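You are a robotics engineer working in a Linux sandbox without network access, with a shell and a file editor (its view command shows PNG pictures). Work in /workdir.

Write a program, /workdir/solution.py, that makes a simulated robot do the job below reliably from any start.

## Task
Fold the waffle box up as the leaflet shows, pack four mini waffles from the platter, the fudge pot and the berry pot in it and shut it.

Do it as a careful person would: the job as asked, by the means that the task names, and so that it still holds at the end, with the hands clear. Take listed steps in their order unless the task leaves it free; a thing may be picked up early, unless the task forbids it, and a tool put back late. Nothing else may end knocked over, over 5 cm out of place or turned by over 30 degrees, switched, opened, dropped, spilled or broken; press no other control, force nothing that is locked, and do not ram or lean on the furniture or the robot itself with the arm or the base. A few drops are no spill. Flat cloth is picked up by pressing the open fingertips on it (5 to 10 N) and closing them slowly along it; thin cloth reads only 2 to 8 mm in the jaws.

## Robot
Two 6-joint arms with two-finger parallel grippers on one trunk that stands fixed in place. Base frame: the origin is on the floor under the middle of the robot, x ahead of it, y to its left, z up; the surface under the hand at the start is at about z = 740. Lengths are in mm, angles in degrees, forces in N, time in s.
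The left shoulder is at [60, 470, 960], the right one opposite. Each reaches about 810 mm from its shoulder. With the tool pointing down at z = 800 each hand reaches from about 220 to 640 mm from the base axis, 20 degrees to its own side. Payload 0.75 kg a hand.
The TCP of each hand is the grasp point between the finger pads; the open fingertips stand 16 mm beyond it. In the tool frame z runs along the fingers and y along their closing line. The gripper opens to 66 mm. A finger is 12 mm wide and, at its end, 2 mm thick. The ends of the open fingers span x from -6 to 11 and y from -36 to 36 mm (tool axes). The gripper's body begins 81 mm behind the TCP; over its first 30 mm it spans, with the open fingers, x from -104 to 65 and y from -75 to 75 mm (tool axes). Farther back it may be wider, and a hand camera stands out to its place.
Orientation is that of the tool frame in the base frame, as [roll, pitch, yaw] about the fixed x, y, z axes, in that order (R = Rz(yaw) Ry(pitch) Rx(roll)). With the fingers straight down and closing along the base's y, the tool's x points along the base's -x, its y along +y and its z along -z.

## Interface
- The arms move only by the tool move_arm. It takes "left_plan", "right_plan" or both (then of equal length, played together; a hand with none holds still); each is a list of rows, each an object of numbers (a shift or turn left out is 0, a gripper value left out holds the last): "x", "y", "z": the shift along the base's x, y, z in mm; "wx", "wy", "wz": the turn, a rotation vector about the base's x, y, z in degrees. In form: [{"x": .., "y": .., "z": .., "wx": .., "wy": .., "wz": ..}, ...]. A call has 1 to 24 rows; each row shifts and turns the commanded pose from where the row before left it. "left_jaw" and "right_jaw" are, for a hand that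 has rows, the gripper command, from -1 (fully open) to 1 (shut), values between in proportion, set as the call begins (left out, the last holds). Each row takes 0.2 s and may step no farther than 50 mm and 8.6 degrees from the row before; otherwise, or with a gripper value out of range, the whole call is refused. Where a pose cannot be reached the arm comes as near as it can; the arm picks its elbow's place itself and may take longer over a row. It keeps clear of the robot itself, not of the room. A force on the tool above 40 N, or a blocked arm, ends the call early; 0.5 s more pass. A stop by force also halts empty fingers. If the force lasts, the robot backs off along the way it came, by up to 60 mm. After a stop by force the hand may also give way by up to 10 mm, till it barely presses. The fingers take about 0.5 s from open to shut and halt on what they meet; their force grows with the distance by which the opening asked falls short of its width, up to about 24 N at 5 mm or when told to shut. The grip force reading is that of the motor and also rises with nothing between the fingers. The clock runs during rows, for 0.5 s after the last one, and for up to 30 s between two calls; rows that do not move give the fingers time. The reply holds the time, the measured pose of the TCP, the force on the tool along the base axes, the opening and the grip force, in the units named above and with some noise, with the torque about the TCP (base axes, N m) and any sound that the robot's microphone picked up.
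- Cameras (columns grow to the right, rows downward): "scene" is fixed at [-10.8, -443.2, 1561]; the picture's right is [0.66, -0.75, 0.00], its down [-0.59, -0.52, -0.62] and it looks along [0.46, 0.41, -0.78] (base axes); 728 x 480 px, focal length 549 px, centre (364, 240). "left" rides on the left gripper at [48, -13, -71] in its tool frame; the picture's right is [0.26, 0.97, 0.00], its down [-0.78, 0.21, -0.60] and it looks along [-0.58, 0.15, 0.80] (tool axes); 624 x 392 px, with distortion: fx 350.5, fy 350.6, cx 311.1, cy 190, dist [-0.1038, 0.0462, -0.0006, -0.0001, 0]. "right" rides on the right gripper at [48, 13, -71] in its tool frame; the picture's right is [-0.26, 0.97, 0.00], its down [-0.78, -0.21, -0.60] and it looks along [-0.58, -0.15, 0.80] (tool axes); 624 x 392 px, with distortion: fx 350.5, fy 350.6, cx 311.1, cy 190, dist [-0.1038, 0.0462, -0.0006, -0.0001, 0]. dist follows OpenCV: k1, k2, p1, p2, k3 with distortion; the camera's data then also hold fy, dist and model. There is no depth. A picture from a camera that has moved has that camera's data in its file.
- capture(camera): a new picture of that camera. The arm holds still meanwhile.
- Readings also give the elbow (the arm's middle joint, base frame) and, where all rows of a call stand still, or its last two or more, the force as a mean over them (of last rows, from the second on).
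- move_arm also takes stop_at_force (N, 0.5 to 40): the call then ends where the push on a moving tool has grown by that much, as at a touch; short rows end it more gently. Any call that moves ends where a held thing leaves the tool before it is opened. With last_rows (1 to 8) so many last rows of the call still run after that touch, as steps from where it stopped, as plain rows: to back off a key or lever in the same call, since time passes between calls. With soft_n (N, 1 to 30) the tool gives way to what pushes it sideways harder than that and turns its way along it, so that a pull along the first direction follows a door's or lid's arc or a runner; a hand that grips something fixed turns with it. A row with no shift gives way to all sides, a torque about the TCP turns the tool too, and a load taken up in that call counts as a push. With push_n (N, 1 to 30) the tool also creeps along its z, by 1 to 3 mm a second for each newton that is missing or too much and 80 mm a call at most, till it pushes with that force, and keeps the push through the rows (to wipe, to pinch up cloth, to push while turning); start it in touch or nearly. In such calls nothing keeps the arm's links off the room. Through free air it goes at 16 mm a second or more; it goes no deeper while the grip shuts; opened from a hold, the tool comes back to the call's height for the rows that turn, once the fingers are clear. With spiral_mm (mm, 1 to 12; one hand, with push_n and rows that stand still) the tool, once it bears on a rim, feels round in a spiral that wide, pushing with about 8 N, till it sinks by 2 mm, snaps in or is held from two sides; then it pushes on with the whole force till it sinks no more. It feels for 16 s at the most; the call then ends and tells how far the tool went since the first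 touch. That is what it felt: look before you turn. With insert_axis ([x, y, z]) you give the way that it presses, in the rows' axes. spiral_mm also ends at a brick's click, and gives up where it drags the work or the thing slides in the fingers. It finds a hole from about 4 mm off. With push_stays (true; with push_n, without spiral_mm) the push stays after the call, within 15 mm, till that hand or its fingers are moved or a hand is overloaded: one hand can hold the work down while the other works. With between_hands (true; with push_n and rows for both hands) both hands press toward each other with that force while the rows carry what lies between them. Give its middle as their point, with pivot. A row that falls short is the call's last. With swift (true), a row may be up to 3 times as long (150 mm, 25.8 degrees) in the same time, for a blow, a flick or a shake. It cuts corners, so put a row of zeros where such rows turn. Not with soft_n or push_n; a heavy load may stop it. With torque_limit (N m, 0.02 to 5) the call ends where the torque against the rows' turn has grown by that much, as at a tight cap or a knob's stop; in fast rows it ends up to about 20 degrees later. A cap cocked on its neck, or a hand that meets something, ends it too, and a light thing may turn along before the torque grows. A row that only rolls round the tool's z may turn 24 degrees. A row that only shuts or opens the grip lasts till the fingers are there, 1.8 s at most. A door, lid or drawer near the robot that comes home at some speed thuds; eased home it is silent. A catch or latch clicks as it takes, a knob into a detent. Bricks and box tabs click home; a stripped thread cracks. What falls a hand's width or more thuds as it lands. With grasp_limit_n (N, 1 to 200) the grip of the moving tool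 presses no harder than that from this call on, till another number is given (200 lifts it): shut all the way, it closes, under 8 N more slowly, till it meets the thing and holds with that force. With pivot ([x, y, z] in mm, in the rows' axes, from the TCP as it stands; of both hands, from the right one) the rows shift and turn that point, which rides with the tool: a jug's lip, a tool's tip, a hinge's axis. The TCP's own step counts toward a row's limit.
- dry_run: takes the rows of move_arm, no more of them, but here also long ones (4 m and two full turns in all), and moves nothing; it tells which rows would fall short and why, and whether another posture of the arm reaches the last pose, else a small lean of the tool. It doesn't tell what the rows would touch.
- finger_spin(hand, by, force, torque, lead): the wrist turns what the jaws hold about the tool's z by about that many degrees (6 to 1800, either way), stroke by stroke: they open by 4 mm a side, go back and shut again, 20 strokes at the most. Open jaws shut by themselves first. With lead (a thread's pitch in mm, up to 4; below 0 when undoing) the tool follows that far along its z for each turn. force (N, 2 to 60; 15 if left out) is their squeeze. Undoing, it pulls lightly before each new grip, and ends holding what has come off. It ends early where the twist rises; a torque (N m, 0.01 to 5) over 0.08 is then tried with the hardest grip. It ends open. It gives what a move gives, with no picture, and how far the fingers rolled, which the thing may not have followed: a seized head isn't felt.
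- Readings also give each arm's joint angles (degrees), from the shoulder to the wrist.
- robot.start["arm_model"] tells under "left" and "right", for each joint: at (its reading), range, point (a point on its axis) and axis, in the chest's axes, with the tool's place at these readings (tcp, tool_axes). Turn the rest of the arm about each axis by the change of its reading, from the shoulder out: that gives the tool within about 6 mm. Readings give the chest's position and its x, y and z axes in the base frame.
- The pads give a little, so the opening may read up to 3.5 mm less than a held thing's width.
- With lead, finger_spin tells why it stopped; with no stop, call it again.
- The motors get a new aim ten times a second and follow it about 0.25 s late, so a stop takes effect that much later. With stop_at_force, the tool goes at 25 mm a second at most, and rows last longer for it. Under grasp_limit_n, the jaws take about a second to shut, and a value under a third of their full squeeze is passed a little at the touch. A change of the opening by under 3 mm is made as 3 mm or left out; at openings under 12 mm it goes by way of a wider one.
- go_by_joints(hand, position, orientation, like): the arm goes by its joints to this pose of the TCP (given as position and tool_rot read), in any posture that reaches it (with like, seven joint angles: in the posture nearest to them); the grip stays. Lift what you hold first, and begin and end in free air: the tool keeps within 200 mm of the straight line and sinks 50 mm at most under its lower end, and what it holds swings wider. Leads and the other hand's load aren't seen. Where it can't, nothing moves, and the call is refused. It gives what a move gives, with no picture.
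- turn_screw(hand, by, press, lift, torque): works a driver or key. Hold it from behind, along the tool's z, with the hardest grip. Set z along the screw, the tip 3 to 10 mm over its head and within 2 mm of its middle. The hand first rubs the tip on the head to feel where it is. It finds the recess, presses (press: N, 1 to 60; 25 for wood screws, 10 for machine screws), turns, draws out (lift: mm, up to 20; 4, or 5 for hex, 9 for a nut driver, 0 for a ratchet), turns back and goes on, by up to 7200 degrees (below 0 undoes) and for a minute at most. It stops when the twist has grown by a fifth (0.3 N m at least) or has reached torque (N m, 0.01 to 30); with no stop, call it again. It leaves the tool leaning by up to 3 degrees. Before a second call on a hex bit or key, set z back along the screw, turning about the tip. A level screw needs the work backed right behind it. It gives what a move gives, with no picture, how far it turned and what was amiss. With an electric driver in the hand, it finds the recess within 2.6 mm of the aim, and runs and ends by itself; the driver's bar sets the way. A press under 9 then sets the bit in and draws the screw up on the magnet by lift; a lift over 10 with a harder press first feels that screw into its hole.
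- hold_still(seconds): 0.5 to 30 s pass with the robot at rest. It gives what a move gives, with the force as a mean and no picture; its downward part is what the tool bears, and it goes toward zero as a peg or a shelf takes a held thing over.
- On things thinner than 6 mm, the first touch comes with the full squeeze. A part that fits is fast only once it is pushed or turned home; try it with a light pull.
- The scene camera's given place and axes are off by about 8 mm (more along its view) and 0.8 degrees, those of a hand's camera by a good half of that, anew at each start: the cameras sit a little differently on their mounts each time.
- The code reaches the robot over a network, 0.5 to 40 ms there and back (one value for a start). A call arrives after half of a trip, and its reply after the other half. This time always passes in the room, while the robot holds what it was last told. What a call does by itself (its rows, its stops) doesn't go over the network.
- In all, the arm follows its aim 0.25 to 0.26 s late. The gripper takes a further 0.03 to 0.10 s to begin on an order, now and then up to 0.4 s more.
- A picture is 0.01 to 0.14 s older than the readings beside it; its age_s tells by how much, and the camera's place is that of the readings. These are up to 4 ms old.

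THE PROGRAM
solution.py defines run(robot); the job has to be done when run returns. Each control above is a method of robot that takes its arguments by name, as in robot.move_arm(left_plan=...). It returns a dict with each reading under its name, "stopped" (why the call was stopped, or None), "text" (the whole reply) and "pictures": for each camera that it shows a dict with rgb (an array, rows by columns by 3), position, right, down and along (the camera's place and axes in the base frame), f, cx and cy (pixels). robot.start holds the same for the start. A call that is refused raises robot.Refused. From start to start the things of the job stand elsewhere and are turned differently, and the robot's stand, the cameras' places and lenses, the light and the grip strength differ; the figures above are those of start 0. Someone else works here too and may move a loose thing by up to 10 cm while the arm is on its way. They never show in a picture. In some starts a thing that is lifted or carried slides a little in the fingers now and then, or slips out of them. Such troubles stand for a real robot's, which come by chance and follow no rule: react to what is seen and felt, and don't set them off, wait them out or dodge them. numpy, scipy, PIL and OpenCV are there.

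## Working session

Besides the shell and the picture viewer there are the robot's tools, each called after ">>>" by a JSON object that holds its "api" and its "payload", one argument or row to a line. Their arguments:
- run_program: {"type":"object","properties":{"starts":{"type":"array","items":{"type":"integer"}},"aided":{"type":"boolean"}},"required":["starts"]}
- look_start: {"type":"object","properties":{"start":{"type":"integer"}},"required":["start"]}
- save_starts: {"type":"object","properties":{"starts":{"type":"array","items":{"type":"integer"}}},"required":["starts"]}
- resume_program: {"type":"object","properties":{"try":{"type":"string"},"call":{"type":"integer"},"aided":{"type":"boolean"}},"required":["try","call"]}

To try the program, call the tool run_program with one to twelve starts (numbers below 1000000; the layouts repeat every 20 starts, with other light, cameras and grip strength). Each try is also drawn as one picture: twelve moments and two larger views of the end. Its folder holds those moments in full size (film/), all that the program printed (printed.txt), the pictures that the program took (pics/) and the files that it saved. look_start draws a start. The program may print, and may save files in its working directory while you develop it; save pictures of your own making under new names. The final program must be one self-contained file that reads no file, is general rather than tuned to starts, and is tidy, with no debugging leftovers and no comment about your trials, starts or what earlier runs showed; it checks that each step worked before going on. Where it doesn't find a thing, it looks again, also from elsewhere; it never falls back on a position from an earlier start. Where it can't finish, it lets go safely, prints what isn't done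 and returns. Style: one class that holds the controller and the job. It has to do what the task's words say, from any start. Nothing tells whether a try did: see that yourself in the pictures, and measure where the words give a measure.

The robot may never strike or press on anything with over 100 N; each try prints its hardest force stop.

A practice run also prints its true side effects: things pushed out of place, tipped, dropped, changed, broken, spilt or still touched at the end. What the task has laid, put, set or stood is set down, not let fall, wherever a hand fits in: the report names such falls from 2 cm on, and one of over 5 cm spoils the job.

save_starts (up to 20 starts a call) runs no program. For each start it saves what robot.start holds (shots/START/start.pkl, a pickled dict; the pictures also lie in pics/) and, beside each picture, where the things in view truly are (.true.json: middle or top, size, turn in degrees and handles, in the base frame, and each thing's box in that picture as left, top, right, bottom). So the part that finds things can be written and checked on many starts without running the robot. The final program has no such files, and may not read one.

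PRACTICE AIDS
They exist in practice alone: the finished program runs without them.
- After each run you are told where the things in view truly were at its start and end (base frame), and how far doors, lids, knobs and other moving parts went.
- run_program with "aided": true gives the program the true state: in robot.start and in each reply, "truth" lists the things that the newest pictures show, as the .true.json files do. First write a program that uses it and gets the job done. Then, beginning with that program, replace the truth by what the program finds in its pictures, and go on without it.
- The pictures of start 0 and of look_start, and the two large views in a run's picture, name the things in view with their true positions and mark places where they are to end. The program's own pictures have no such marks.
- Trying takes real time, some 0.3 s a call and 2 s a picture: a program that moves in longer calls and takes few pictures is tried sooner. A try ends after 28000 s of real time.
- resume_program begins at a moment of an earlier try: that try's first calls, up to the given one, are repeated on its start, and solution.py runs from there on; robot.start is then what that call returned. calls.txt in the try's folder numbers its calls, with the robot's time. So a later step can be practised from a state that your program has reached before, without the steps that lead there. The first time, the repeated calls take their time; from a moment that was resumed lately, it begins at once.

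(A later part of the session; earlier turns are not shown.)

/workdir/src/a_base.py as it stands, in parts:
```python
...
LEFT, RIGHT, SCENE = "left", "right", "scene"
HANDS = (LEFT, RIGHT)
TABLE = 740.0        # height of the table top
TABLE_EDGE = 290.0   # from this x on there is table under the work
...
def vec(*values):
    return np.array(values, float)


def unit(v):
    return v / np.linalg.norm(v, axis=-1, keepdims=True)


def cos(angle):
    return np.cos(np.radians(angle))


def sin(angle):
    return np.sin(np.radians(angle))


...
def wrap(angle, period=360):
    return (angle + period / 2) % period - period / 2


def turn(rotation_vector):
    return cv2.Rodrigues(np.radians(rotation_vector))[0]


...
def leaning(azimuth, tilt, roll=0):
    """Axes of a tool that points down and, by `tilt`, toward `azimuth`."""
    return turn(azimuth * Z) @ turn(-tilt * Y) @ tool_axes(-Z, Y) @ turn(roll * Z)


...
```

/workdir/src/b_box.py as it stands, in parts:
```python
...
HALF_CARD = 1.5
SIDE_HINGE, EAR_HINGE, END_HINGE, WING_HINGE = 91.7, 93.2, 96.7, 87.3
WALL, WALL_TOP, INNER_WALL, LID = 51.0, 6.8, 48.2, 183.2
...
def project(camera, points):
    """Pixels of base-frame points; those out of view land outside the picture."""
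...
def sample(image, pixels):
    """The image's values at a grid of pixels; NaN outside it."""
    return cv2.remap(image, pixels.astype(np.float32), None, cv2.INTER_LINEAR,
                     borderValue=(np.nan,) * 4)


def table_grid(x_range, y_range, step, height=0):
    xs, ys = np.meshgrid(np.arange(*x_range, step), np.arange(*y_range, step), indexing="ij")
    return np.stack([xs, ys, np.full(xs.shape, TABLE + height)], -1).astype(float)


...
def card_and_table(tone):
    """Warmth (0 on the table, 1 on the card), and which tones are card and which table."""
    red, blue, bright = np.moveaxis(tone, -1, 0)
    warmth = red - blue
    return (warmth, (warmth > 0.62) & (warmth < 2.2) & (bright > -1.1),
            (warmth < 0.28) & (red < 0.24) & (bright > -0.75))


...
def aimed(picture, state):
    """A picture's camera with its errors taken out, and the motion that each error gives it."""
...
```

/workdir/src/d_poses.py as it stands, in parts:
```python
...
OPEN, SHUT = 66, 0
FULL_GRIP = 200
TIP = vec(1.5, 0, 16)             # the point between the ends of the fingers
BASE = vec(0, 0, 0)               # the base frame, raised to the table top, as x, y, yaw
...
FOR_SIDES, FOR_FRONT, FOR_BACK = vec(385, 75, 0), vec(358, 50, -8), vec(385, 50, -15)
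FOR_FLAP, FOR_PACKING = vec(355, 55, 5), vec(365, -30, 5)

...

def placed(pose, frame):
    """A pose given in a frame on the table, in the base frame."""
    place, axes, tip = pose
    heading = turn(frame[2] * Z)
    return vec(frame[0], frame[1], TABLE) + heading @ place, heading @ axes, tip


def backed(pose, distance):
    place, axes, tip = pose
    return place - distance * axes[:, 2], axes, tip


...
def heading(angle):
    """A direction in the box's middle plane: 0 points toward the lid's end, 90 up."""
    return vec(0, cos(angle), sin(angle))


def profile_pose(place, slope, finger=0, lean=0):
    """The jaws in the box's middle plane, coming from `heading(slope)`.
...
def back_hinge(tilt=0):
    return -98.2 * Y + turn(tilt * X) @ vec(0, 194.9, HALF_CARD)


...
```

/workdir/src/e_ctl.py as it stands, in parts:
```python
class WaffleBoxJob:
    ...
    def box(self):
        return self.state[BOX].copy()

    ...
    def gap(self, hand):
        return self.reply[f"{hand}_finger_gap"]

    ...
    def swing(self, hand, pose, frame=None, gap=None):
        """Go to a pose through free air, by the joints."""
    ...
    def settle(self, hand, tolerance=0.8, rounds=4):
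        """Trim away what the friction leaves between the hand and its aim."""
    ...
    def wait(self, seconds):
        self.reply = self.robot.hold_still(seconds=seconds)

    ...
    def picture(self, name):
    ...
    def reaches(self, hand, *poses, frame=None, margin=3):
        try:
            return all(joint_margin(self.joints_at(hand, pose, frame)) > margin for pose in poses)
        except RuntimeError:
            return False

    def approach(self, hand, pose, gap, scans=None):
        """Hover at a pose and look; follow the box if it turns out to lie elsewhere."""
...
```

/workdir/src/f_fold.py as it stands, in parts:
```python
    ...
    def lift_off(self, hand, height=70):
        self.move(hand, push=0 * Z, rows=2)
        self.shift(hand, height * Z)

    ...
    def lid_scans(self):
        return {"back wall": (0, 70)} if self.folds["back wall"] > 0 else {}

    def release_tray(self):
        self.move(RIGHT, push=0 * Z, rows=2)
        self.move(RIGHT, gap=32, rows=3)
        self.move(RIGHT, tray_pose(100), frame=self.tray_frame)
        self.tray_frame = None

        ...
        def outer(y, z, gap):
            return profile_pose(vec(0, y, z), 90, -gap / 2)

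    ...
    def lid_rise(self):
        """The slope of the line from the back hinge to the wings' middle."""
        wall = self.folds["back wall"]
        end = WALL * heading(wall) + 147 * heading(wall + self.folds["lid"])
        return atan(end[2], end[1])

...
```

View /tmp/m.png

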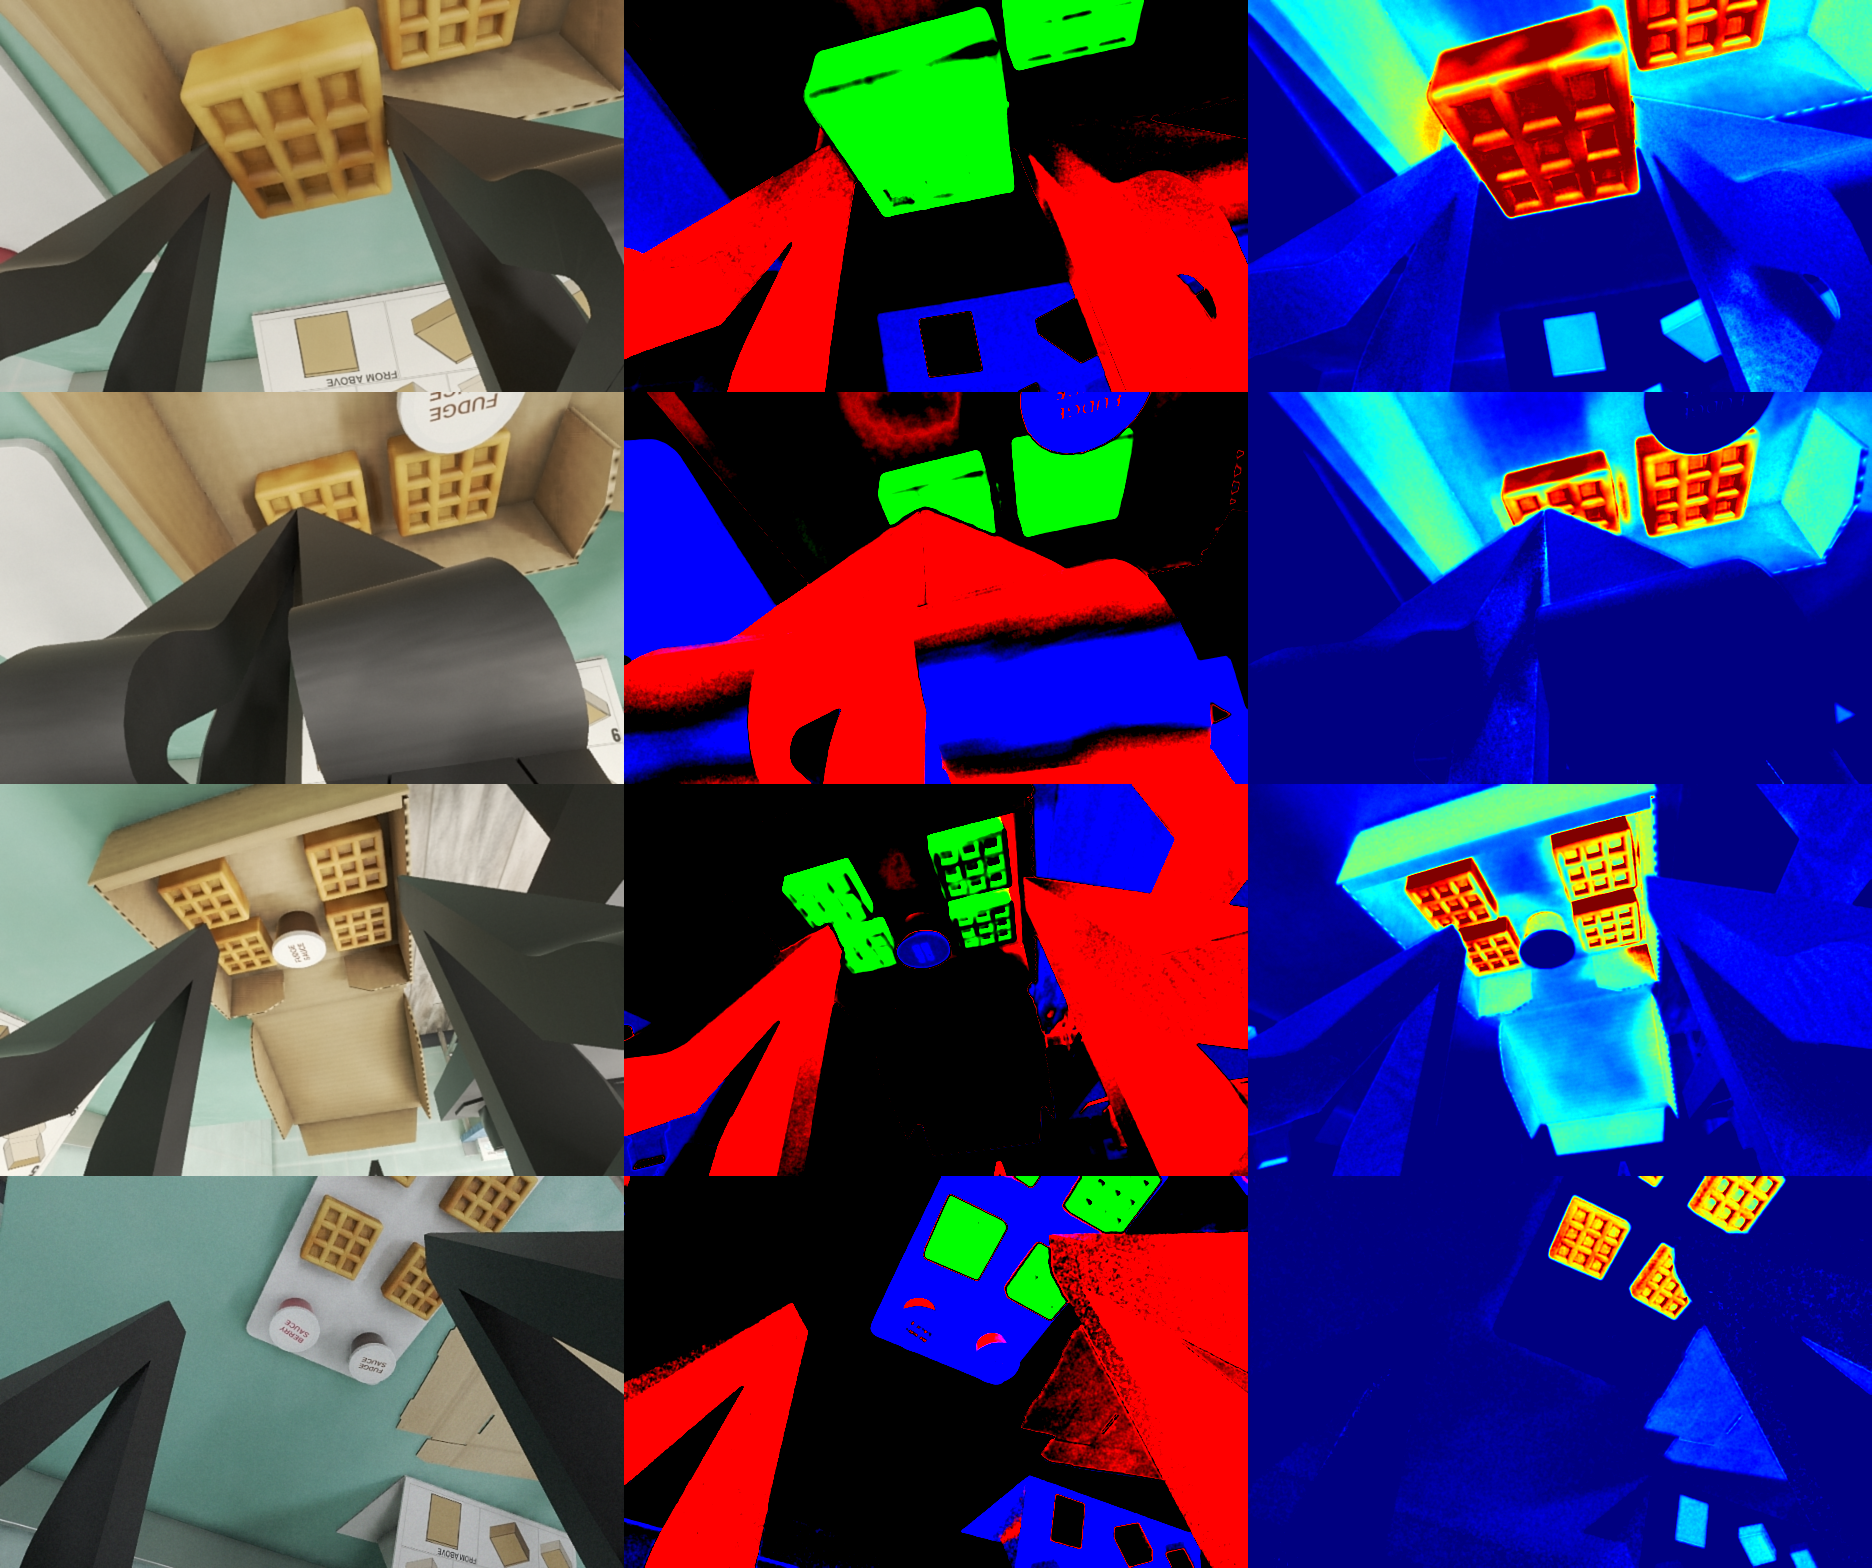

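```bash
cd /workdir && for r in 076 079 080; do echo "--- $r"; cat runs/${r}_start3/solution.py | tail -60 | cut -c1-260; done; grep -n "def yz" -A8 dev/exp.py | cut -c1-220
```

```text
--- 076
import sys; sys.path.insert(0,'/workdir/dev')
from exp import *
def run(robot):
    d=Exp(robot,'/workdir/marks/r074.pkl'); cams=['left','right','scene']; h='right'
    d.up('left',40); d.park('left'); d.slide(h,lambda:d.tray(25.5),(365,-30,5)); d.unclamp('right',30); d.sync('',cams=cams)
    goods=[((399,-221),-96,(-55.5,36),52),((484,-234),-100,(55.5,36),52),((569,-246),-89,(0,36),46),((387,-305),-101,(-55.5,-30),52),((472,-317),-95,(55.5,-30),52),((557,-329),-90,(0,-30),46)]
    for p,yaw,(x,y),w in goods:
        R=point(yaw+90,15,0); zg=11 if w==52 else 17
        P=lambda z:tip([*p,748+zg+z],R,x=3.5); Q=lambda z:tip(d.W(x,y,3+zg+z),d.pt(0,15,0),x=3.5)
        d.jmove(right=P(75),right_jaw=-1); d.move(right=P(30)); d.settle(h); d.move(right=P(0),v=12); d.settle(h)
        d.move(right=P(0),right_jaw=1,grasp_limit_n=4,rows=7); d.rep(h,'grip')
        d.move(right=P(60)); d.jmove(right=Q(65)); d.cap('right'); d.move(right=Q(30)); d.settle(h); d.move(right=Q(3),v=10); d.settle(h); d.move(right=Q(0),v=2); d.rep(h,'down')
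        d.move(right=Q(0),right_jaw=1-(w+8)/33,rows=3); d.move(right=Q(70)); d.cap('right')
        print([(t['name'][:5],d.Bx(t['centre']).round(),t['yaw']) for t in d.log[-1][3] if 'box' not in t['name'] and 'centre' in t and abs(d.Bx(t['centre'])[1])<95])
    d.jmove(right=tip(d.W(-40,-130,150),d.pt(90,20,0))); d.sync('',cams=cams); d.mark('u')
--- 079
import sys; sys.path.insert(0,'/workdir/dev')
from exp import *
def run(robot):
    d=Exp(robot,'/workdir/marks/t077.pkl'); cams=['right','scene']; h='right'
    e=lambda a:np.array([np.cos(np.radians(a)),np.sin(np.radians(a))])
    Rr=lambda p,phi,g=40,k=-1:d.yz(*p,phi,flip=-1,at=(1.5,k*g/2,16))
    Lf=lambda p,phi,k,g=66:d.yz(*p,phi,flip=-1,at=(1.5,k*g/2,16))
    d.pose=(380.6,-18.2,1.2)
    d.move(left=Lf((88,60),68,1),w=4); d.resync('left'); d.move(left=Lf((110,60),70,1),v=6); d.rep('left','a',cams)
    d.move(left=[Lf((106,38),55,1),Lf((98.2,35),50,1)],v=6); d.rep('left','b',cams)
    d.move(right=Rr((-170,50),140),v=10); d.resync('right'); d.move(right=Rr((-150,130),120)); d.sync('right away',cams=cams); d.mark('t')
    K=np.array([96.7,52.6])
    def corner(lam,f,back=0,g=40,r=20):
        C=K+183.2*e(180-lam); fd=180-lam+f
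        return Rr(C+r*e(fd)+1.5*e(fd-90)+back*e(135-lam),135-lam,g)
    d.move(right=corner(25,70,25)); d.settle('right')
    for lam,f in ((24,75),(22,92),(20,108),(14,108),(9,108)):
        d.move(right=corner(lam,f),v=4); d.rep('right',f'{lam} {f}',cams)
    d.mark('x')
--- 080
import sys; sys.path.insert(0,'/workdir/dev')
from exp import *
def run(robot):
    d=Exp(robot,'/workdir/marks/x079.pkl'); cams=['right','scene']; h='right'
    Rr=lambda p,phi,g=40,k=-1:d.yz(*p,phi,flip=-1,at=(1.5,k*g/2,16))
    Lf=lambda p,phi,k,g=66:d.yz(*p,phi,flip=-1,at=(1.5,k*g/2,16))
    d.move(right=[Rr((-53,81),115,40,1),Rr((-53,76),100,40,1),Rr((-53,70),90,40,1)],w=4); d.rep(h,'vert',cams)
    d.move(right=Rr((-53,54),90,40,1),v=3); d.at[h]=np.array([1.5,0,16]); d.press(h,5); d.rep(h,'down',cams); d.mark('y')
    d.robot.hold_still(seconds=30); d.rep(h,'held',cams)
    d.unhold(h,60); d.rep(h,'right off',cams); d.robot.hold_still(seconds=5); d.rep(h,'right off',cams)
    d.move(left=Lf((115,45),50,1),v=4); d.move(left=Lf((170,110),50,1)); d.rep(h,'left off',cams)
    for k in range(2): d.robot.hold_still(seconds=30); d.rep(h,'wait',cams)
    d.mark('z')
186:    def yz(s,y,z,phi,X=0,flip=1,lean=0,at=(1.5,0,16)):
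187-        """tool point 'at' on (X,y,z); tool comes from direction phi (0=+Y, 90=above); closing line in the YZ plane"""
188-        a=np.radians(phi); d=np.array([0,np.cos(a),np.sin(a)]); n=np.array([0,-np.sin(a),np.cos(a)])
189-        R=Rz(s.pose[2])@rv(n*lean)@axes(-d,n*flip)
190-        return s.W(X,y,z)-R@np.array(at,float),R
191-    @staticmethod
192-    def chain(b,l,f,r):
193-        e=lambda a:np.array([np.cos(np.radians(a)),np.sin(np.radians(a))])
194-        return np.array([96.7,1.5])+51.1*e(b)+183.2*e(b+l)+r*e(b+l+f)
```

```bash
cd /workdir && for r in 077 078; do echo "--- $r"; cat runs/${r}_start3/solution.py | tail -60 | cut -c1-260; done; cut -c1-200 runs/079_start3/printed.txt | head -30;  cut -c1-200 runs/080_start3/printed.txt | head
```

```text
--- 077
import sys; sys.path.insert(0,'/workdir/dev')
from exp import *
def run(robot):
    d=Exp(robot,'/workdir/marks/u076.pkl'); cams=['left','right','scene']; h='right'
    for p,yaw,(x,y),w in [((562,-266),-90,(0,-30),46)]:
        R=point(yaw+90,15,0); zg=11 if w==52 else 17
        P=lambda z:tip([*p,748+zg+z],R,x=3.5); Q=lambda z:tip(d.W(x,y,3+zg+z),d.pt(0,15,0),x=3.5)
        d.jmove(right=P(75),right_jaw=-1); d.move(right=P(30)); d.settle(h); d.move(right=P(0),v=12); d.settle(h)
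        d.move(right=P(0),right_jaw=1,grasp_limit_n=4,rows=7); d.rep(h,'grip')
        d.move(right=P(60)); d.jmove(right=Q(65)); d.move(right=Q(30)); d.settle(h); d.move(right=Q(3),v=10); d.settle(h); d.move(right=Q(0),v=2); d.rep(h,'down')
        d.move(right=Q(0),right_jaw=1-(w+8)/33,rows=3,grasp_limit_n=200); d.move(right=Q(90))
    d.mark('v')
    e=lambda a:np.array([np.cos(np.radians(a)),np.sin(np.radians(a))])
    Rr=lambda p,phi,g=40,k=-1:d.yz(*p,phi,flip=-1,at=(1.5,k*g/2,16))
    Lf=lambda p,phi,k,g=66:d.yz(*p,phi,flip=-1,at=(1.5,k*g/2,16))
    d.jmove(right=Rr((-140,110),130),right_jaw=1-40/33); d.move(right=Rr((-125,22),135)); d.move(right=Rr((-99,22),135),v=5); d.settle('right')
    H=np.array([96.7,1.5]); B=lambda b,s:H+s*e(b)+1.5*e(b-90)
    d.jmove(left=Lf((380,230),50,-1),left_jaw=-1); d.move(left=[Lf((350,105),15,-1),Lf(B(30,200),15,-1)])
    d.move(left=[Lf(B(b,s),p,-1) for b,s,p in ((40,185,18),(55,160,22),(75,140,28),(90,125,28))],v=15); d.rep('left','upright',cams); d.mark('w')
    K=np.array([96.7,52.6]); Lp=lambda lam,s:K+s*e(180-lam)+1.5*e(90-lam)
    for lam,s_,p in ((75,66,28),(60,58,28)):
        d.move(left=Lf(Lp(lam,s_),p,-1),v=6); d.rep('left',f'lam {lam}',cams)
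    d.move(left=Lf((98.2,35),28,1),v=8); d.rep('left','corner',cams); d.mark('s')
    for p in (36,44,50):
        d.move(left=Lf((98.2,35),p,1),w=3); d.rep('left',f'phi {p}',cams)
    d.mark('t')
--- 078
import sys; sys.path.insert(0,'/workdir/dev')
from exp import *
def run(robot):
    d=Exp(robot,'/workdir/marks/v077.pkl'); cams=['right','scene']; h='right'
    e=lambda a:np.array([np.cos(np.radians(a)),np.sin(np.radians(a))])
    Rr=lambda p,phi,g=40,k=-1:d.yz(*p,phi,flip=-1,at=(1.5,k*g/2,16))
    Lf=lambda p,phi,k,g=66:d.yz(*p,phi,flip=-1,at=(1.5,k*g/2,16))
    d.jmove(right=Rr((-140,110),135,0),right_jaw=1); d.move(right=Rr((-120,25),145,0)); d.move(right=Rr((-100,25),145,0),v=5); d.settle('right')
    H=np.array([96.7,1.5]); B=lambda b,s:H+s*e(b)+1.5*e(b-90)
    d.jmove(left=Lf((380,230),50,-1),left_jaw=-1); d.move(left=[Lf((350,105),15,-1),Lf(B(30,200),15,-1)])
    d.move(left=[Lf(B(b,s),p,-1) for b,s,p in ((40,185,18),(55,160,22),(75,130,28),(90,105,28))],v=15); d.rep('left','upright',cams); d.mark('w')
    K=np.array([96.7,52.6]); Lp=lambda lam,s:K+s*e(180-lam)+1.5*e(90-lam)
    d.move(left=Lf((114,38),28,1),v=6); d.rep('left','near',cams)
    d.move(left=Lf((98.2,35),28,1),v=5); d.rep('left','corner',cams); d.mark('s')
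    for p in (36,44,50):
        d.move(left=Lf((98.2,35),p,1),w=3); d.rep('left',f'phi {p}',cams)
    d.settle('left'); d.rep('left',f'settled',cams)
    d.move(right=Rr((-140,30),145,0)); d.move(right=Rr((-150,120),130,0),right_jaw=1-40/33); d.rep('left',f'right away',cams)
    d.mark('t')
a l 1,107,61 0,48,82 F 5,-3,1 g 62.9 0   (381.0,-16.8,2.4|0) top=86 fw=90 in=93 bw=87 lid=66 flap=61 Fbe=89 Fw=87 Nw=88 F=89 N=90
b l 3,99,37 3,51,77 F -1,4,5 g 63.2 1   (381.2,-16.8,2.3|0) top=86 fw=90 in=93 bw=90 Fbe=90 lid=64 flap=60 Fw=87 Nw=88 F=89 N=90
  right away (381.4,-17.4,2.1|0) bw=90 flap=60 lid=64 top=86 Fw=87 Nw=88 F=89 N=90 fw=89 in=93
MARK t079 call 849
24 75 r 1,-47,128 1,-85,113 F 0,-1,3 g 40.6 1   (381.3,-17.4,2.1|0) flap=71 bw=90 lid=66 top=86 in=93 Fw=87 Nw=88 F=89 N=90
22 92 r 2,-46,119 2,-83,103 F -1,-1,3 g 40.6 1   (381.6,-17.4,2.3|0) flap=83 bw=90 top=86 lid=68 in=93 fw=89 Fw=88 Nw=88 F=89 N=90
20 108 r 3,-44,112 3,-81,95 F -2,-2,3 g 40.9 1   (382.2,-17.6,2.8|0) flap=93 bw=89 top=86 lid=71 in=93 fw=89 Fw=88 Nw=88 F=89 N=90
14 108 r 3,-49,98 3,-84,77 F 0,-3,2 g 40.6 0   (382.4,-17.6,2.8|0) flap=92 bw=88 top=86 in=93 fw=89 lid=78 Fw=88 Nw=88 F=89 N=90
9 108 r 5,-53,87 5,-85,63 F 1,-0,3 g 39.7 1   (382.4,-17.6,2.8|0) flap=93 top=87 bw=88 in=93 fw=89 lid=81 Fw=88 Nw=88 F=89 N=90
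MARK x079 call 866
vert r 2,-52,71 1,-91,71 F -0,-2,2 g 39.4 0   (382.0,-18.2,2.4|0) flap=91 top=87 bw=87 in=93 fw=89 lid=87 Fw=88 Nw=88 F=89 N=90
down r 1,-52,56 1,-91,56 F -2,-2,12 g 39.4 1   None top=87 bw=88 flap=87 in=93 fw=90 lid=92 Fw=88 Nw=88 F=89 N=90
MARK y080 call 873
held r 1,-52,56 1,-91,56 F -2,-2,12 g 39.4 1   None top=87 bw=88 flap=87 in=93 fw=90 lid=92 Fw=88 Nw=88 F=89 N=90
right off r 1,-52,112 1,-92,112 F 1,2,-3 g 39.4 0   None bw=88 top=87 lid=92 flap=87 in=93 fw=89 Fw=88 Nw=88 F=89 N=90
right off r 1,-52,112 1,-92,112 F 1,2,-3 g 39.4 0   None bw=88 top=87 lid=92 flap=87 in=93 fw=89 Fw=88 Nw=88 F=89 N=90
left off r 1,-51,115 1,-91,115 F 2,0,-1 g 39.4 0   None top=87 flap=87 in=93 fw=89 lid=92 bw=88 Fw=88 Nw=88 F=89 N=90
wait r 1,-51,115 1,-91,115 F 2,0,-1 g 39.4 0   None top=87 flap=87 in=93 fw=89 lid=92 bw=88 Fw=88 Nw=88 F=89 N=90
wait r 1,-51,115 1,-91,115 F 2,0,-1 g 39.4 0   None top=87 flap=87 in=93 fw=89 lid=92 bw=88 Fw=88 Nw=88 F=89 N=90
MARK z080 call 893
```

```bash
cd /workdir && cat > src/c_goods.py <<'EOF'
# ------------------------------------------------------------------------------ the goods

ON_TABLE, IN_BOX, ON_PLATTER = 0.0, 3.0, 8.0      # the heights that a thing can stand at


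def solid(corners, *levels):
    """The corners of a prism or a cone, from the height and the radius of each of its ends."""
    angles = (np.arange(corners) + 0.5) * 360 / corners
    return np.array([(r * cos(a), r * sin(a), z) for z, r in levels for a in angles])


def looks_baked(red, blue, bright):
    return np.minimum(np.maximum(red - blue + bright - 1.6, -0.95 - blue), -0.45 - blue) / 0.2


def looks_like_sauce(red, blue, bright):
    return np.minimum(red - blue - 0.4 * bright - 0.68, blue + 0.3) / 0.1


def looks_white(red, blue, bright):
    return np.min([red - 0.3, blue + 0.1, 0.8 - red + blue, bright + 0.6], 0) / 0.1


def looks_coloured(red, blue, bright):
    return -looks_white(red, blue, bright)


# A thing's look is a list of parts, each drawn over those before it. `spot` tells which part
# gives it away, how far from its axis toward the camera, at what height and over what width.
WAFFLE_LOOK = SimpleNamespace(
    parts=[(solid(4, (0.5, 36), (19.5, 36)), looks_baked)],
    spot=(0, 0, 10, 14), yaws=(0, 30, 60))
POT_ON_WHITE = SimpleNamespace(
    parts=[(solid(16, (0, 17.7), (28.5, 21.3)), looks_like_sauce),
           (solid(16, (28.5, 23.2), (32, 23.2)), looks_white)],
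    spot=(0, 17, 8, 4), yaws=(0,))
POT_ON_CARD = SimpleNamespace(
    parts=[(solid(16, (28.5, 27), (32, 27)), looks_coloured), POT_ON_WHITE.parts[1]],
    spot=(1, 0, 32, 12), yaws=(0,))

# `hold` is the height of the fingertips on a thing; `outside` and `inside` are its looks.
WAFFLE = SimpleNamespace(name="waffle", width=52, hold=11, outside=WAFFLE_LOOK, inside=WAFFLE_LOOK)
POT = SimpleNamespace(name="pot", width=46, hold=17, outside=POT_ON_WHITE, inside=POT_ON_CARD)
SLOTS = [(WAFFLE, vec(x, y, 0)) for x in (55.5, -55.5) for y in (36, -30)]
SLOTS += [(POT, vec(0, y, 0)) for y in (36, -30)]


def apart(first, second):
    return np.hypot(*(first[:2] - second[:2]))


def likeness(look, camera):
    """For each part of a look, how much each pixel is like it: -1 to 1, and 0 if hidden."""
    tone = np.moveaxis(camera.tone, -1, 0)
    images = [np.nan_to_num(test(*tone).clip(-1, 1)) for _, test in look.parts]
    images[-1] = cv2.morphologyEx(images[-1], cv2.MORPH_CLOSE, np.ones((5, 5)))
    return images


def overlap(look, frame, height, camera, images):
    """For each part of a thing that stands here: how many pixels confirm it and deny it."""
    drawn = np.zeros(images[0].shape, np.uint8)
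    for index, (corners, _) in enumerate(look.parts, 1):
        points = vec(*frame[:2], TABLE + height) + corners @ turn(frame[2] * Z).T
        outline = cv2.convexHull(np.int32(16 * project(camera, points)))
        cv2.fillConvexPoly(drawn, outline, index, cv2.LINE_8, 4)
    values = [image[drawn == index] for index, image in enumerate(images, 1)]
    return np.array([(v.clip(0, 1).sum(), -v.clip(-1, 0).sum()) for v in values]).T


def fit_thing(look, place, height, camera, images):
    """The thing near `place` that explains a picture best; None if it shows none there."""
    def score(frame):
        confirmed, denied = overlap(look, frame, height, camera, images)
        return confirmed[look.spot[0]] - denied.sum()

    frame = max((vec(*place[:2], yaw) for yaw in look.yaws), key=score)
    best, moves = score(frame), [X, -X, Y, -Y] + [2 * Z, -2 * Z] * (len(look.yaws) > 1)
    for step in (4, 4, 4, 4, 2, 2, 2, 1, 1, 1, 0.5, 0.5):
        for move in moves:
            if (trial := score(frame + step * move)) > best:
                best, frame = trial, frame + step * move
    pixel = np.linalg.norm(vec(*frame[:2], TABLE + height) - camera.eye) / camera.focal[0]
    confirmed, denied = overlap(look, frame, height, camera, images) * pixel ** 2
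    if confirmed.sum() < 1000 or (confirmed < 40 + 1.8 * denied).any():
        return None
    return SimpleNamespace(frame=frame, height=height, score=best)


def find_things(camera, inside, wanted):
    """The goods that a picture shows, in the box or outside it, at the places `wanted` allows."""
    things, height = [], IN_BOX if inside else ON_PLATTER
    for kind in (WAFFLE, POT):
        look = kind.inside if inside else kind.outside
        part, ahead, above, width = look.spot
        images = likeness(look, camera)
        grid = table_grid((TABLE_EDGE - 20, 700), (-620, 320), 3, height + above)
        spots = grid + ahead * unit((camera.eye - grid) * (X + Y))
        heat = np.nan_to_num(sample(images[part], project(camera, spots)))
        heat = np.where(wanted(grid), cv2.GaussianBlur(heat, (0, 0), width / 3), -1)
        while heat.max() > 0.1:
            peak = grid[np.unravel_index(heat.argmax(), heat.shape)]
            heat[np.linalg.norm(grid - peak, axis=-1) < 35] = -1
            thing = fit_thing(look, peak, height, camera, images)
            if thing and all(apart(thing.frame, other.frame) > 35 for other in things):
                thing.kind = kind
                things.append(thing)
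    return things


def stands_on_platter(thing, camera):
    """Whether more white than table shows at the side of a thing's foot that faces the camera."""
    around = solid(36, (thing.height, thing.kind.width / 2 + 6))
    middle = vec(*thing.frame[:2], TABLE)
    facing = around[around[:, :2] @ (camera.eye - middle)[:2] > 0]
    tone = sample(camera.tone, project(camera, middle + facing[None]))[0]
    return (looks_white(*tone.T) > 0).sum() > card_and_table(tone)[2].sum()


EOF
python3 - <<'EOF'
p='src/d_poses.py'; s=open(p).read()
s=s.replace("vec(365, -30, 5)","vec(375, -22, 3)")
s=s.replace('''

def placed(pose, frame):''','''
# Views from which the right hand seeks the goods: x, y and z of its fingertips, azimuth and tilt.
SURVEYS = [(315, -330, 230, 12, 0), (290, -230, 210, 0, 0), (290, -440, 210, 10, 0),
           (260, -330, 230, 10, -18), (430, -440, 200, 55, 0), (400, -160, 220, 15, 5),
           (400, -400, 180, -10, 5), (330, -330, 220, 95, 0)]


def placed(pose, frame):''')
s=s.rstrip('\n')+'''


def on_back(rise, distance):
    """A point on the outside of the back wall and the lid, when both rise at `rise`."""
    return back_hinge() + distance * heading(rise) + HALF_CARD * heading(rise - 90)


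def on_flap(ajar, fold):
    """A point on the outside of the flap, folded by `fold`, when the lid is `ajar`."""
    along = 180 - ajar + fold
    return (back_hinge() + WALL * Z + LID * heading(180 - ajar) + 20 * heading(along)
            + HALF_CARD * heading(along - 90))


def holding_pose(kind, height, short=0):
    """The jaws on a thing that stands at `height`, or `short` of it; in the thing's frame."""
    return vec(-short, 0, height + kind.hold), leaning(0, 15), vec(3.5, 0, 16)


'''
open(p,'w').write(s)
EOF
cat > src/g_pack.py <<'EOF'
    # --------------------------------------------------------------------------- packing

    def in_box_frame(self, points):
        return (points[..., :2] - self.box[:2]) @ turn(self.box[2] * Z)[:2, :2]

    def from_walls(self, points):
        """How far points lie outside the tray's walls; inside them it is below zero."""
        return np.abs(self.in_box_frame(points)).max(-1) - SIDE_HINGE

    def look_in_box(self):
        """The goods in the box, the slots that are still free, and the goods that fill none."""
        camera = self.approach(RIGHT, (vec(-10, -95, 200), leaning(85, 0), TIP), OPEN,
                               self.lid_scans())
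        things = find_things(camera, True, lambda grid: self.from_walls(grid) < -10)
        free, strays = [], things
        for kind, slot in SLOTS:
            rest = [thing for thing in strays if thing.kind is not kind
                    or apart(self.in_box_frame(thing.frame), slot) > 11]
            if len(rest) == len(strays):
                free.append((kind, slot))
            strays = rest
        return things, free, strays

    def seek(self, kind):
        """Look from one place after another till a thing of this kind shows outside the box."""
        for x, y, z, azimuth, tilt in SURVEYS:
            self.swing(RIGHT, (vec(x, y, z), leaning(azimuth, tilt), TIP), BASE, OPEN)
            things = find_things(aimed(self.picture(RIGHT), self.state), False,
                                 lambda grid: self.from_walls(grid) > 20)
            if any(thing.kind is kind for thing in things):
                return things
        raise RuntimeError(f"no {kind.name} is to be seen")

    def best_grasp(self, choice, things):
        """The thing, and the azimuth to take it from, that leave the fingers the most room."""
        def room(thing, azimuth):
            frame = vec(*thing.frame[:2], azimuth)
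            if not self.reaches(RIGHT, *[holding_pose(thing.kind, z) for z in (0, 80)], frame=frame):
                return -np.inf
            fingers = frame + np.outer((-38, 38), vec(-sin(azimuth), cos(azimuth), 0))
            rooms = [apart(finger, other.frame) - 0.55 * other.kind.width
                     for finger in fingers for other in things if other is not thing]
            rooms += [*np.abs(self.from_walls(fingers)) - 15, 14]
            return min(rooms) - 0.03 * abs(azimuth - 10) - 0.004 * frame[0]

        return max(((thing, azimuth) for thing in choice for azimuth in (
            wrap(thing.frame[2], 90) + vec(-90, 0, 90) if thing.kind is WAFFLE else range(-50, 101, 15))),
            key=lambda grasp: room(*grasp))

    def holds(self, kind):
        return kind.width - 13 < self.gap(RIGHT) < kind.width + 6

    def pick_up(self, thing, azimuth):
        """Look at a thing from close by and lift it; False if it has gone or is not held."""
        kind, frame, inside = thing.kind, vec(*thing.frame[:2], azimuth), thing.height == IN_BOX
        self.swing(RIGHT, holding_pose(kind, 130, 35), frame, OPEN)
        self.move(RIGHT, holding_pose(kind, 63, 0 if inside else 35), frame=frame)
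        camera, look = aimed(self.picture(RIGHT), self.state), kind.inside if inside else kind.outside
        images = likeness(look, camera)
        if not inside and not stands_on_platter(thing, camera):
            thing.height = ON_TABLE
        seen = fit_thing(look, frame, thing.height, camera, images)
        if seen:
            frame[:2] = seen.frame[:2]
            frame[2] += wrap(seen.frame[2] - azimuth, 90) if kind is WAFFLE else 0
            self.move(RIGHT, holding_pose(kind, thing.height + 25), frame=frame)
            self.settle(RIGHT)
            self.move(RIGHT, holding_pose(kind, thing.height), frame=frame, speed=10)
            self.settle(RIGHT)
            self.move(RIGHT, gap=SHUT, grip=4, rows=7)
            if not self.holds(kind):
                self.move(RIGHT, gap=OPEN, rows=4)
        self.move(RIGHT, holding_pose(kind, 68), frame=frame, speed=15)
        return self.holds(kind)

    def put_down(self, kind, slot):
        """Carry a thing over its slot, see how it sits in the jaws, and set it down there."""
        frame, sunk = vec(*placed((slot, None, TIP), self.box)[0][:2], self.box[2]), 0
        self.move(RIGHT, holding_pose(kind, 68), frame=frame, speed=20)
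        self.settle(RIGHT)
        camera = aimed(self.picture(RIGHT), self.state)
        images = likeness(kind.inside, camera)
        fits = [fit_thing(kind.inside, frame, 68 - drop, camera, images) for drop in (0, 4, 8)]
        if self.holds(kind) and any(fits):
            seen = max(filter(None, fits), key=lambda fit: fit.score)
            frame[:2] -= (seen.frame - frame)[:2].clip(-15, 15)
            sunk = 68 - seen.height
        for height, speed in ((30, 15), (3, 10)):
            if self.holds(kind):
                self.move(RIGHT, holding_pose(kind, IN_BOX + sunk + height), frame=frame, speed=speed)
                self.settle(RIGHT)
        if self.holds(kind):
            self.move(RIGHT, holding_pose(kind, IN_BOX + sunk), frame=frame, speed=2)
        self.move(RIGHT, gap=kind.width + 8, rows=4)
        self.move(RIGHT, holding_pose(kind, 90), frame=frame, speed=15)

    def pack(self):
        self.bring_tray(FOR_PACKING)
        self.release_tray()
        for _ in range(2 * len(SLOTS) + 2):
            things, free, strays = self.look_in_box()
            if not free:
                return
            choice = [thing for thing in strays if any(kind is thing.kind for kind, _ in free)]
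            if not choice:
                things = self.seek(free[0][0])
                choice = [thing for thing in things if thing.kind is free[0][0]]
            thing, azimuth = self.best_grasp(choice, things)
            if self.pick_up(thing, azimuth):
                self.put_down(*next(slot for slot in free if slot[0] is thing.kind))
        raise RuntimeError("the goods are not all in their places")

    # -------------------------------------------------------------------------- shutting

    def tip_lid_over(self):
        """Raise the back wall against a finger at the front; then the left hand's jaws, astride
        the wall's top, bend the lid forward till its wings are inside the sides."""
        self.approach(RIGHT, profile_pose(vec(0, -150, 130), 125), OPEN, self.lid_scans())
        self.move(RIGHT, profile_pose(vec(0, -122, 25), 140), gap=SHUT, grip=FULL_GRIP)
        self.move(RIGHT, profile_pose(vec(0, -100.5, 25), 140), speed=5)
        self.settle(RIGHT)
        rise = self.lid_rise()
        self.swing(LEFT, profile_pose(vec(0, 380, 230), 50, -33), gap=OPEN)
        self.move(LEFT, profile_pose(vec(0, 350, 105), 15, -33),
                  profile_pose(on_back(min(rise - 5, 45), 200), 15, -33))
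        self.move(LEFT, *[profile_pose(on_back(rise, distance), slope, -33) for rise, distance, slope
                          in ((47, 175, 20), (55, 160, 22), (75, 130, 28), (90, 105, 28))], speed=15)
        self.move(LEFT, profile_pose(vec(0, 114, 38), 28, 33), speed=6)
        self.move(LEFT, profile_pose(vec(0, 98.2, 35), 28, 33), speed=5)
        self.move(LEFT, profile_pose(vec(0, 98.2, 35), 50, 33), spin=2.7)
        self.settle(LEFT)
        self.move(RIGHT, profile_pose(vec(0, -140, 30), 140), profile_pose(vec(0, -170, 130), 125))
        self.move(RIGHT, gap=OPEN, rows=3)
        self.folds.update({"back wall": 89, "lid": 64})
        self.look(RIGHT, scans={"lid": (20, 85), "flap": (30, 100)})
        if self.folds["lid"] < 54:
            raise RuntimeError("the wings do not go inside the sides")

    def tuck_flap_in(self):
        """Bend the flap under with one finger while the other lowers the lid, then press it."""
        def pose(ajar, fold):
            return profile_pose(on_flap(ajar, fold), 135 - ajar, -20)

        ajar = max(24, 89 - self.folds["lid"])
        self.move(RIGHT, backed(pose(ajar + 1, 70), 25), gap=40)
        self.settle(RIGHT)
        self.move(RIGHT, pose(ajar, 75), *map(pose, (22, 20, 14, 9), (92, 108, 108, 108)), speed=4)
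        self.move(RIGHT, *[profile_pose(vec(0, -53, z), slope, 20)
                           for z, slope in ((81, 115), (76, 100), (70, 90))], spin=4)
        self.move(RIGHT, profile_pose(vec(0, -53, 54), 90, 20), speed=3)
        self.move(RIGHT, push=-5 * Z, rows=3)
        self.wait(30)
        self.lift_off(RIGHT, 60)

    def shut(self):
        self.tip_lid_over()
        self.tuck_flap_in()
        self.move(LEFT, profile_pose(vec(0, 115, 45), 50, 33), speed=4)
        self.move(LEFT, profile_pose(vec(0, 190, 130), 50, 33))
        self.move(RIGHT, profile_pose(vec(0, -190, 130), 115), gap=OPEN)
        self.folds.update({"back wall": 88, "lid": 92, "flap": 88})
        self.look(*HANDS, scans={"back wall": (40, 92), "lid": (40, 96)})
        if self.folds["back wall"] + self.folds["lid"] < 175:
            raise RuntimeError("the lid does not stay down")

EOF
```

```text
(no output)
```

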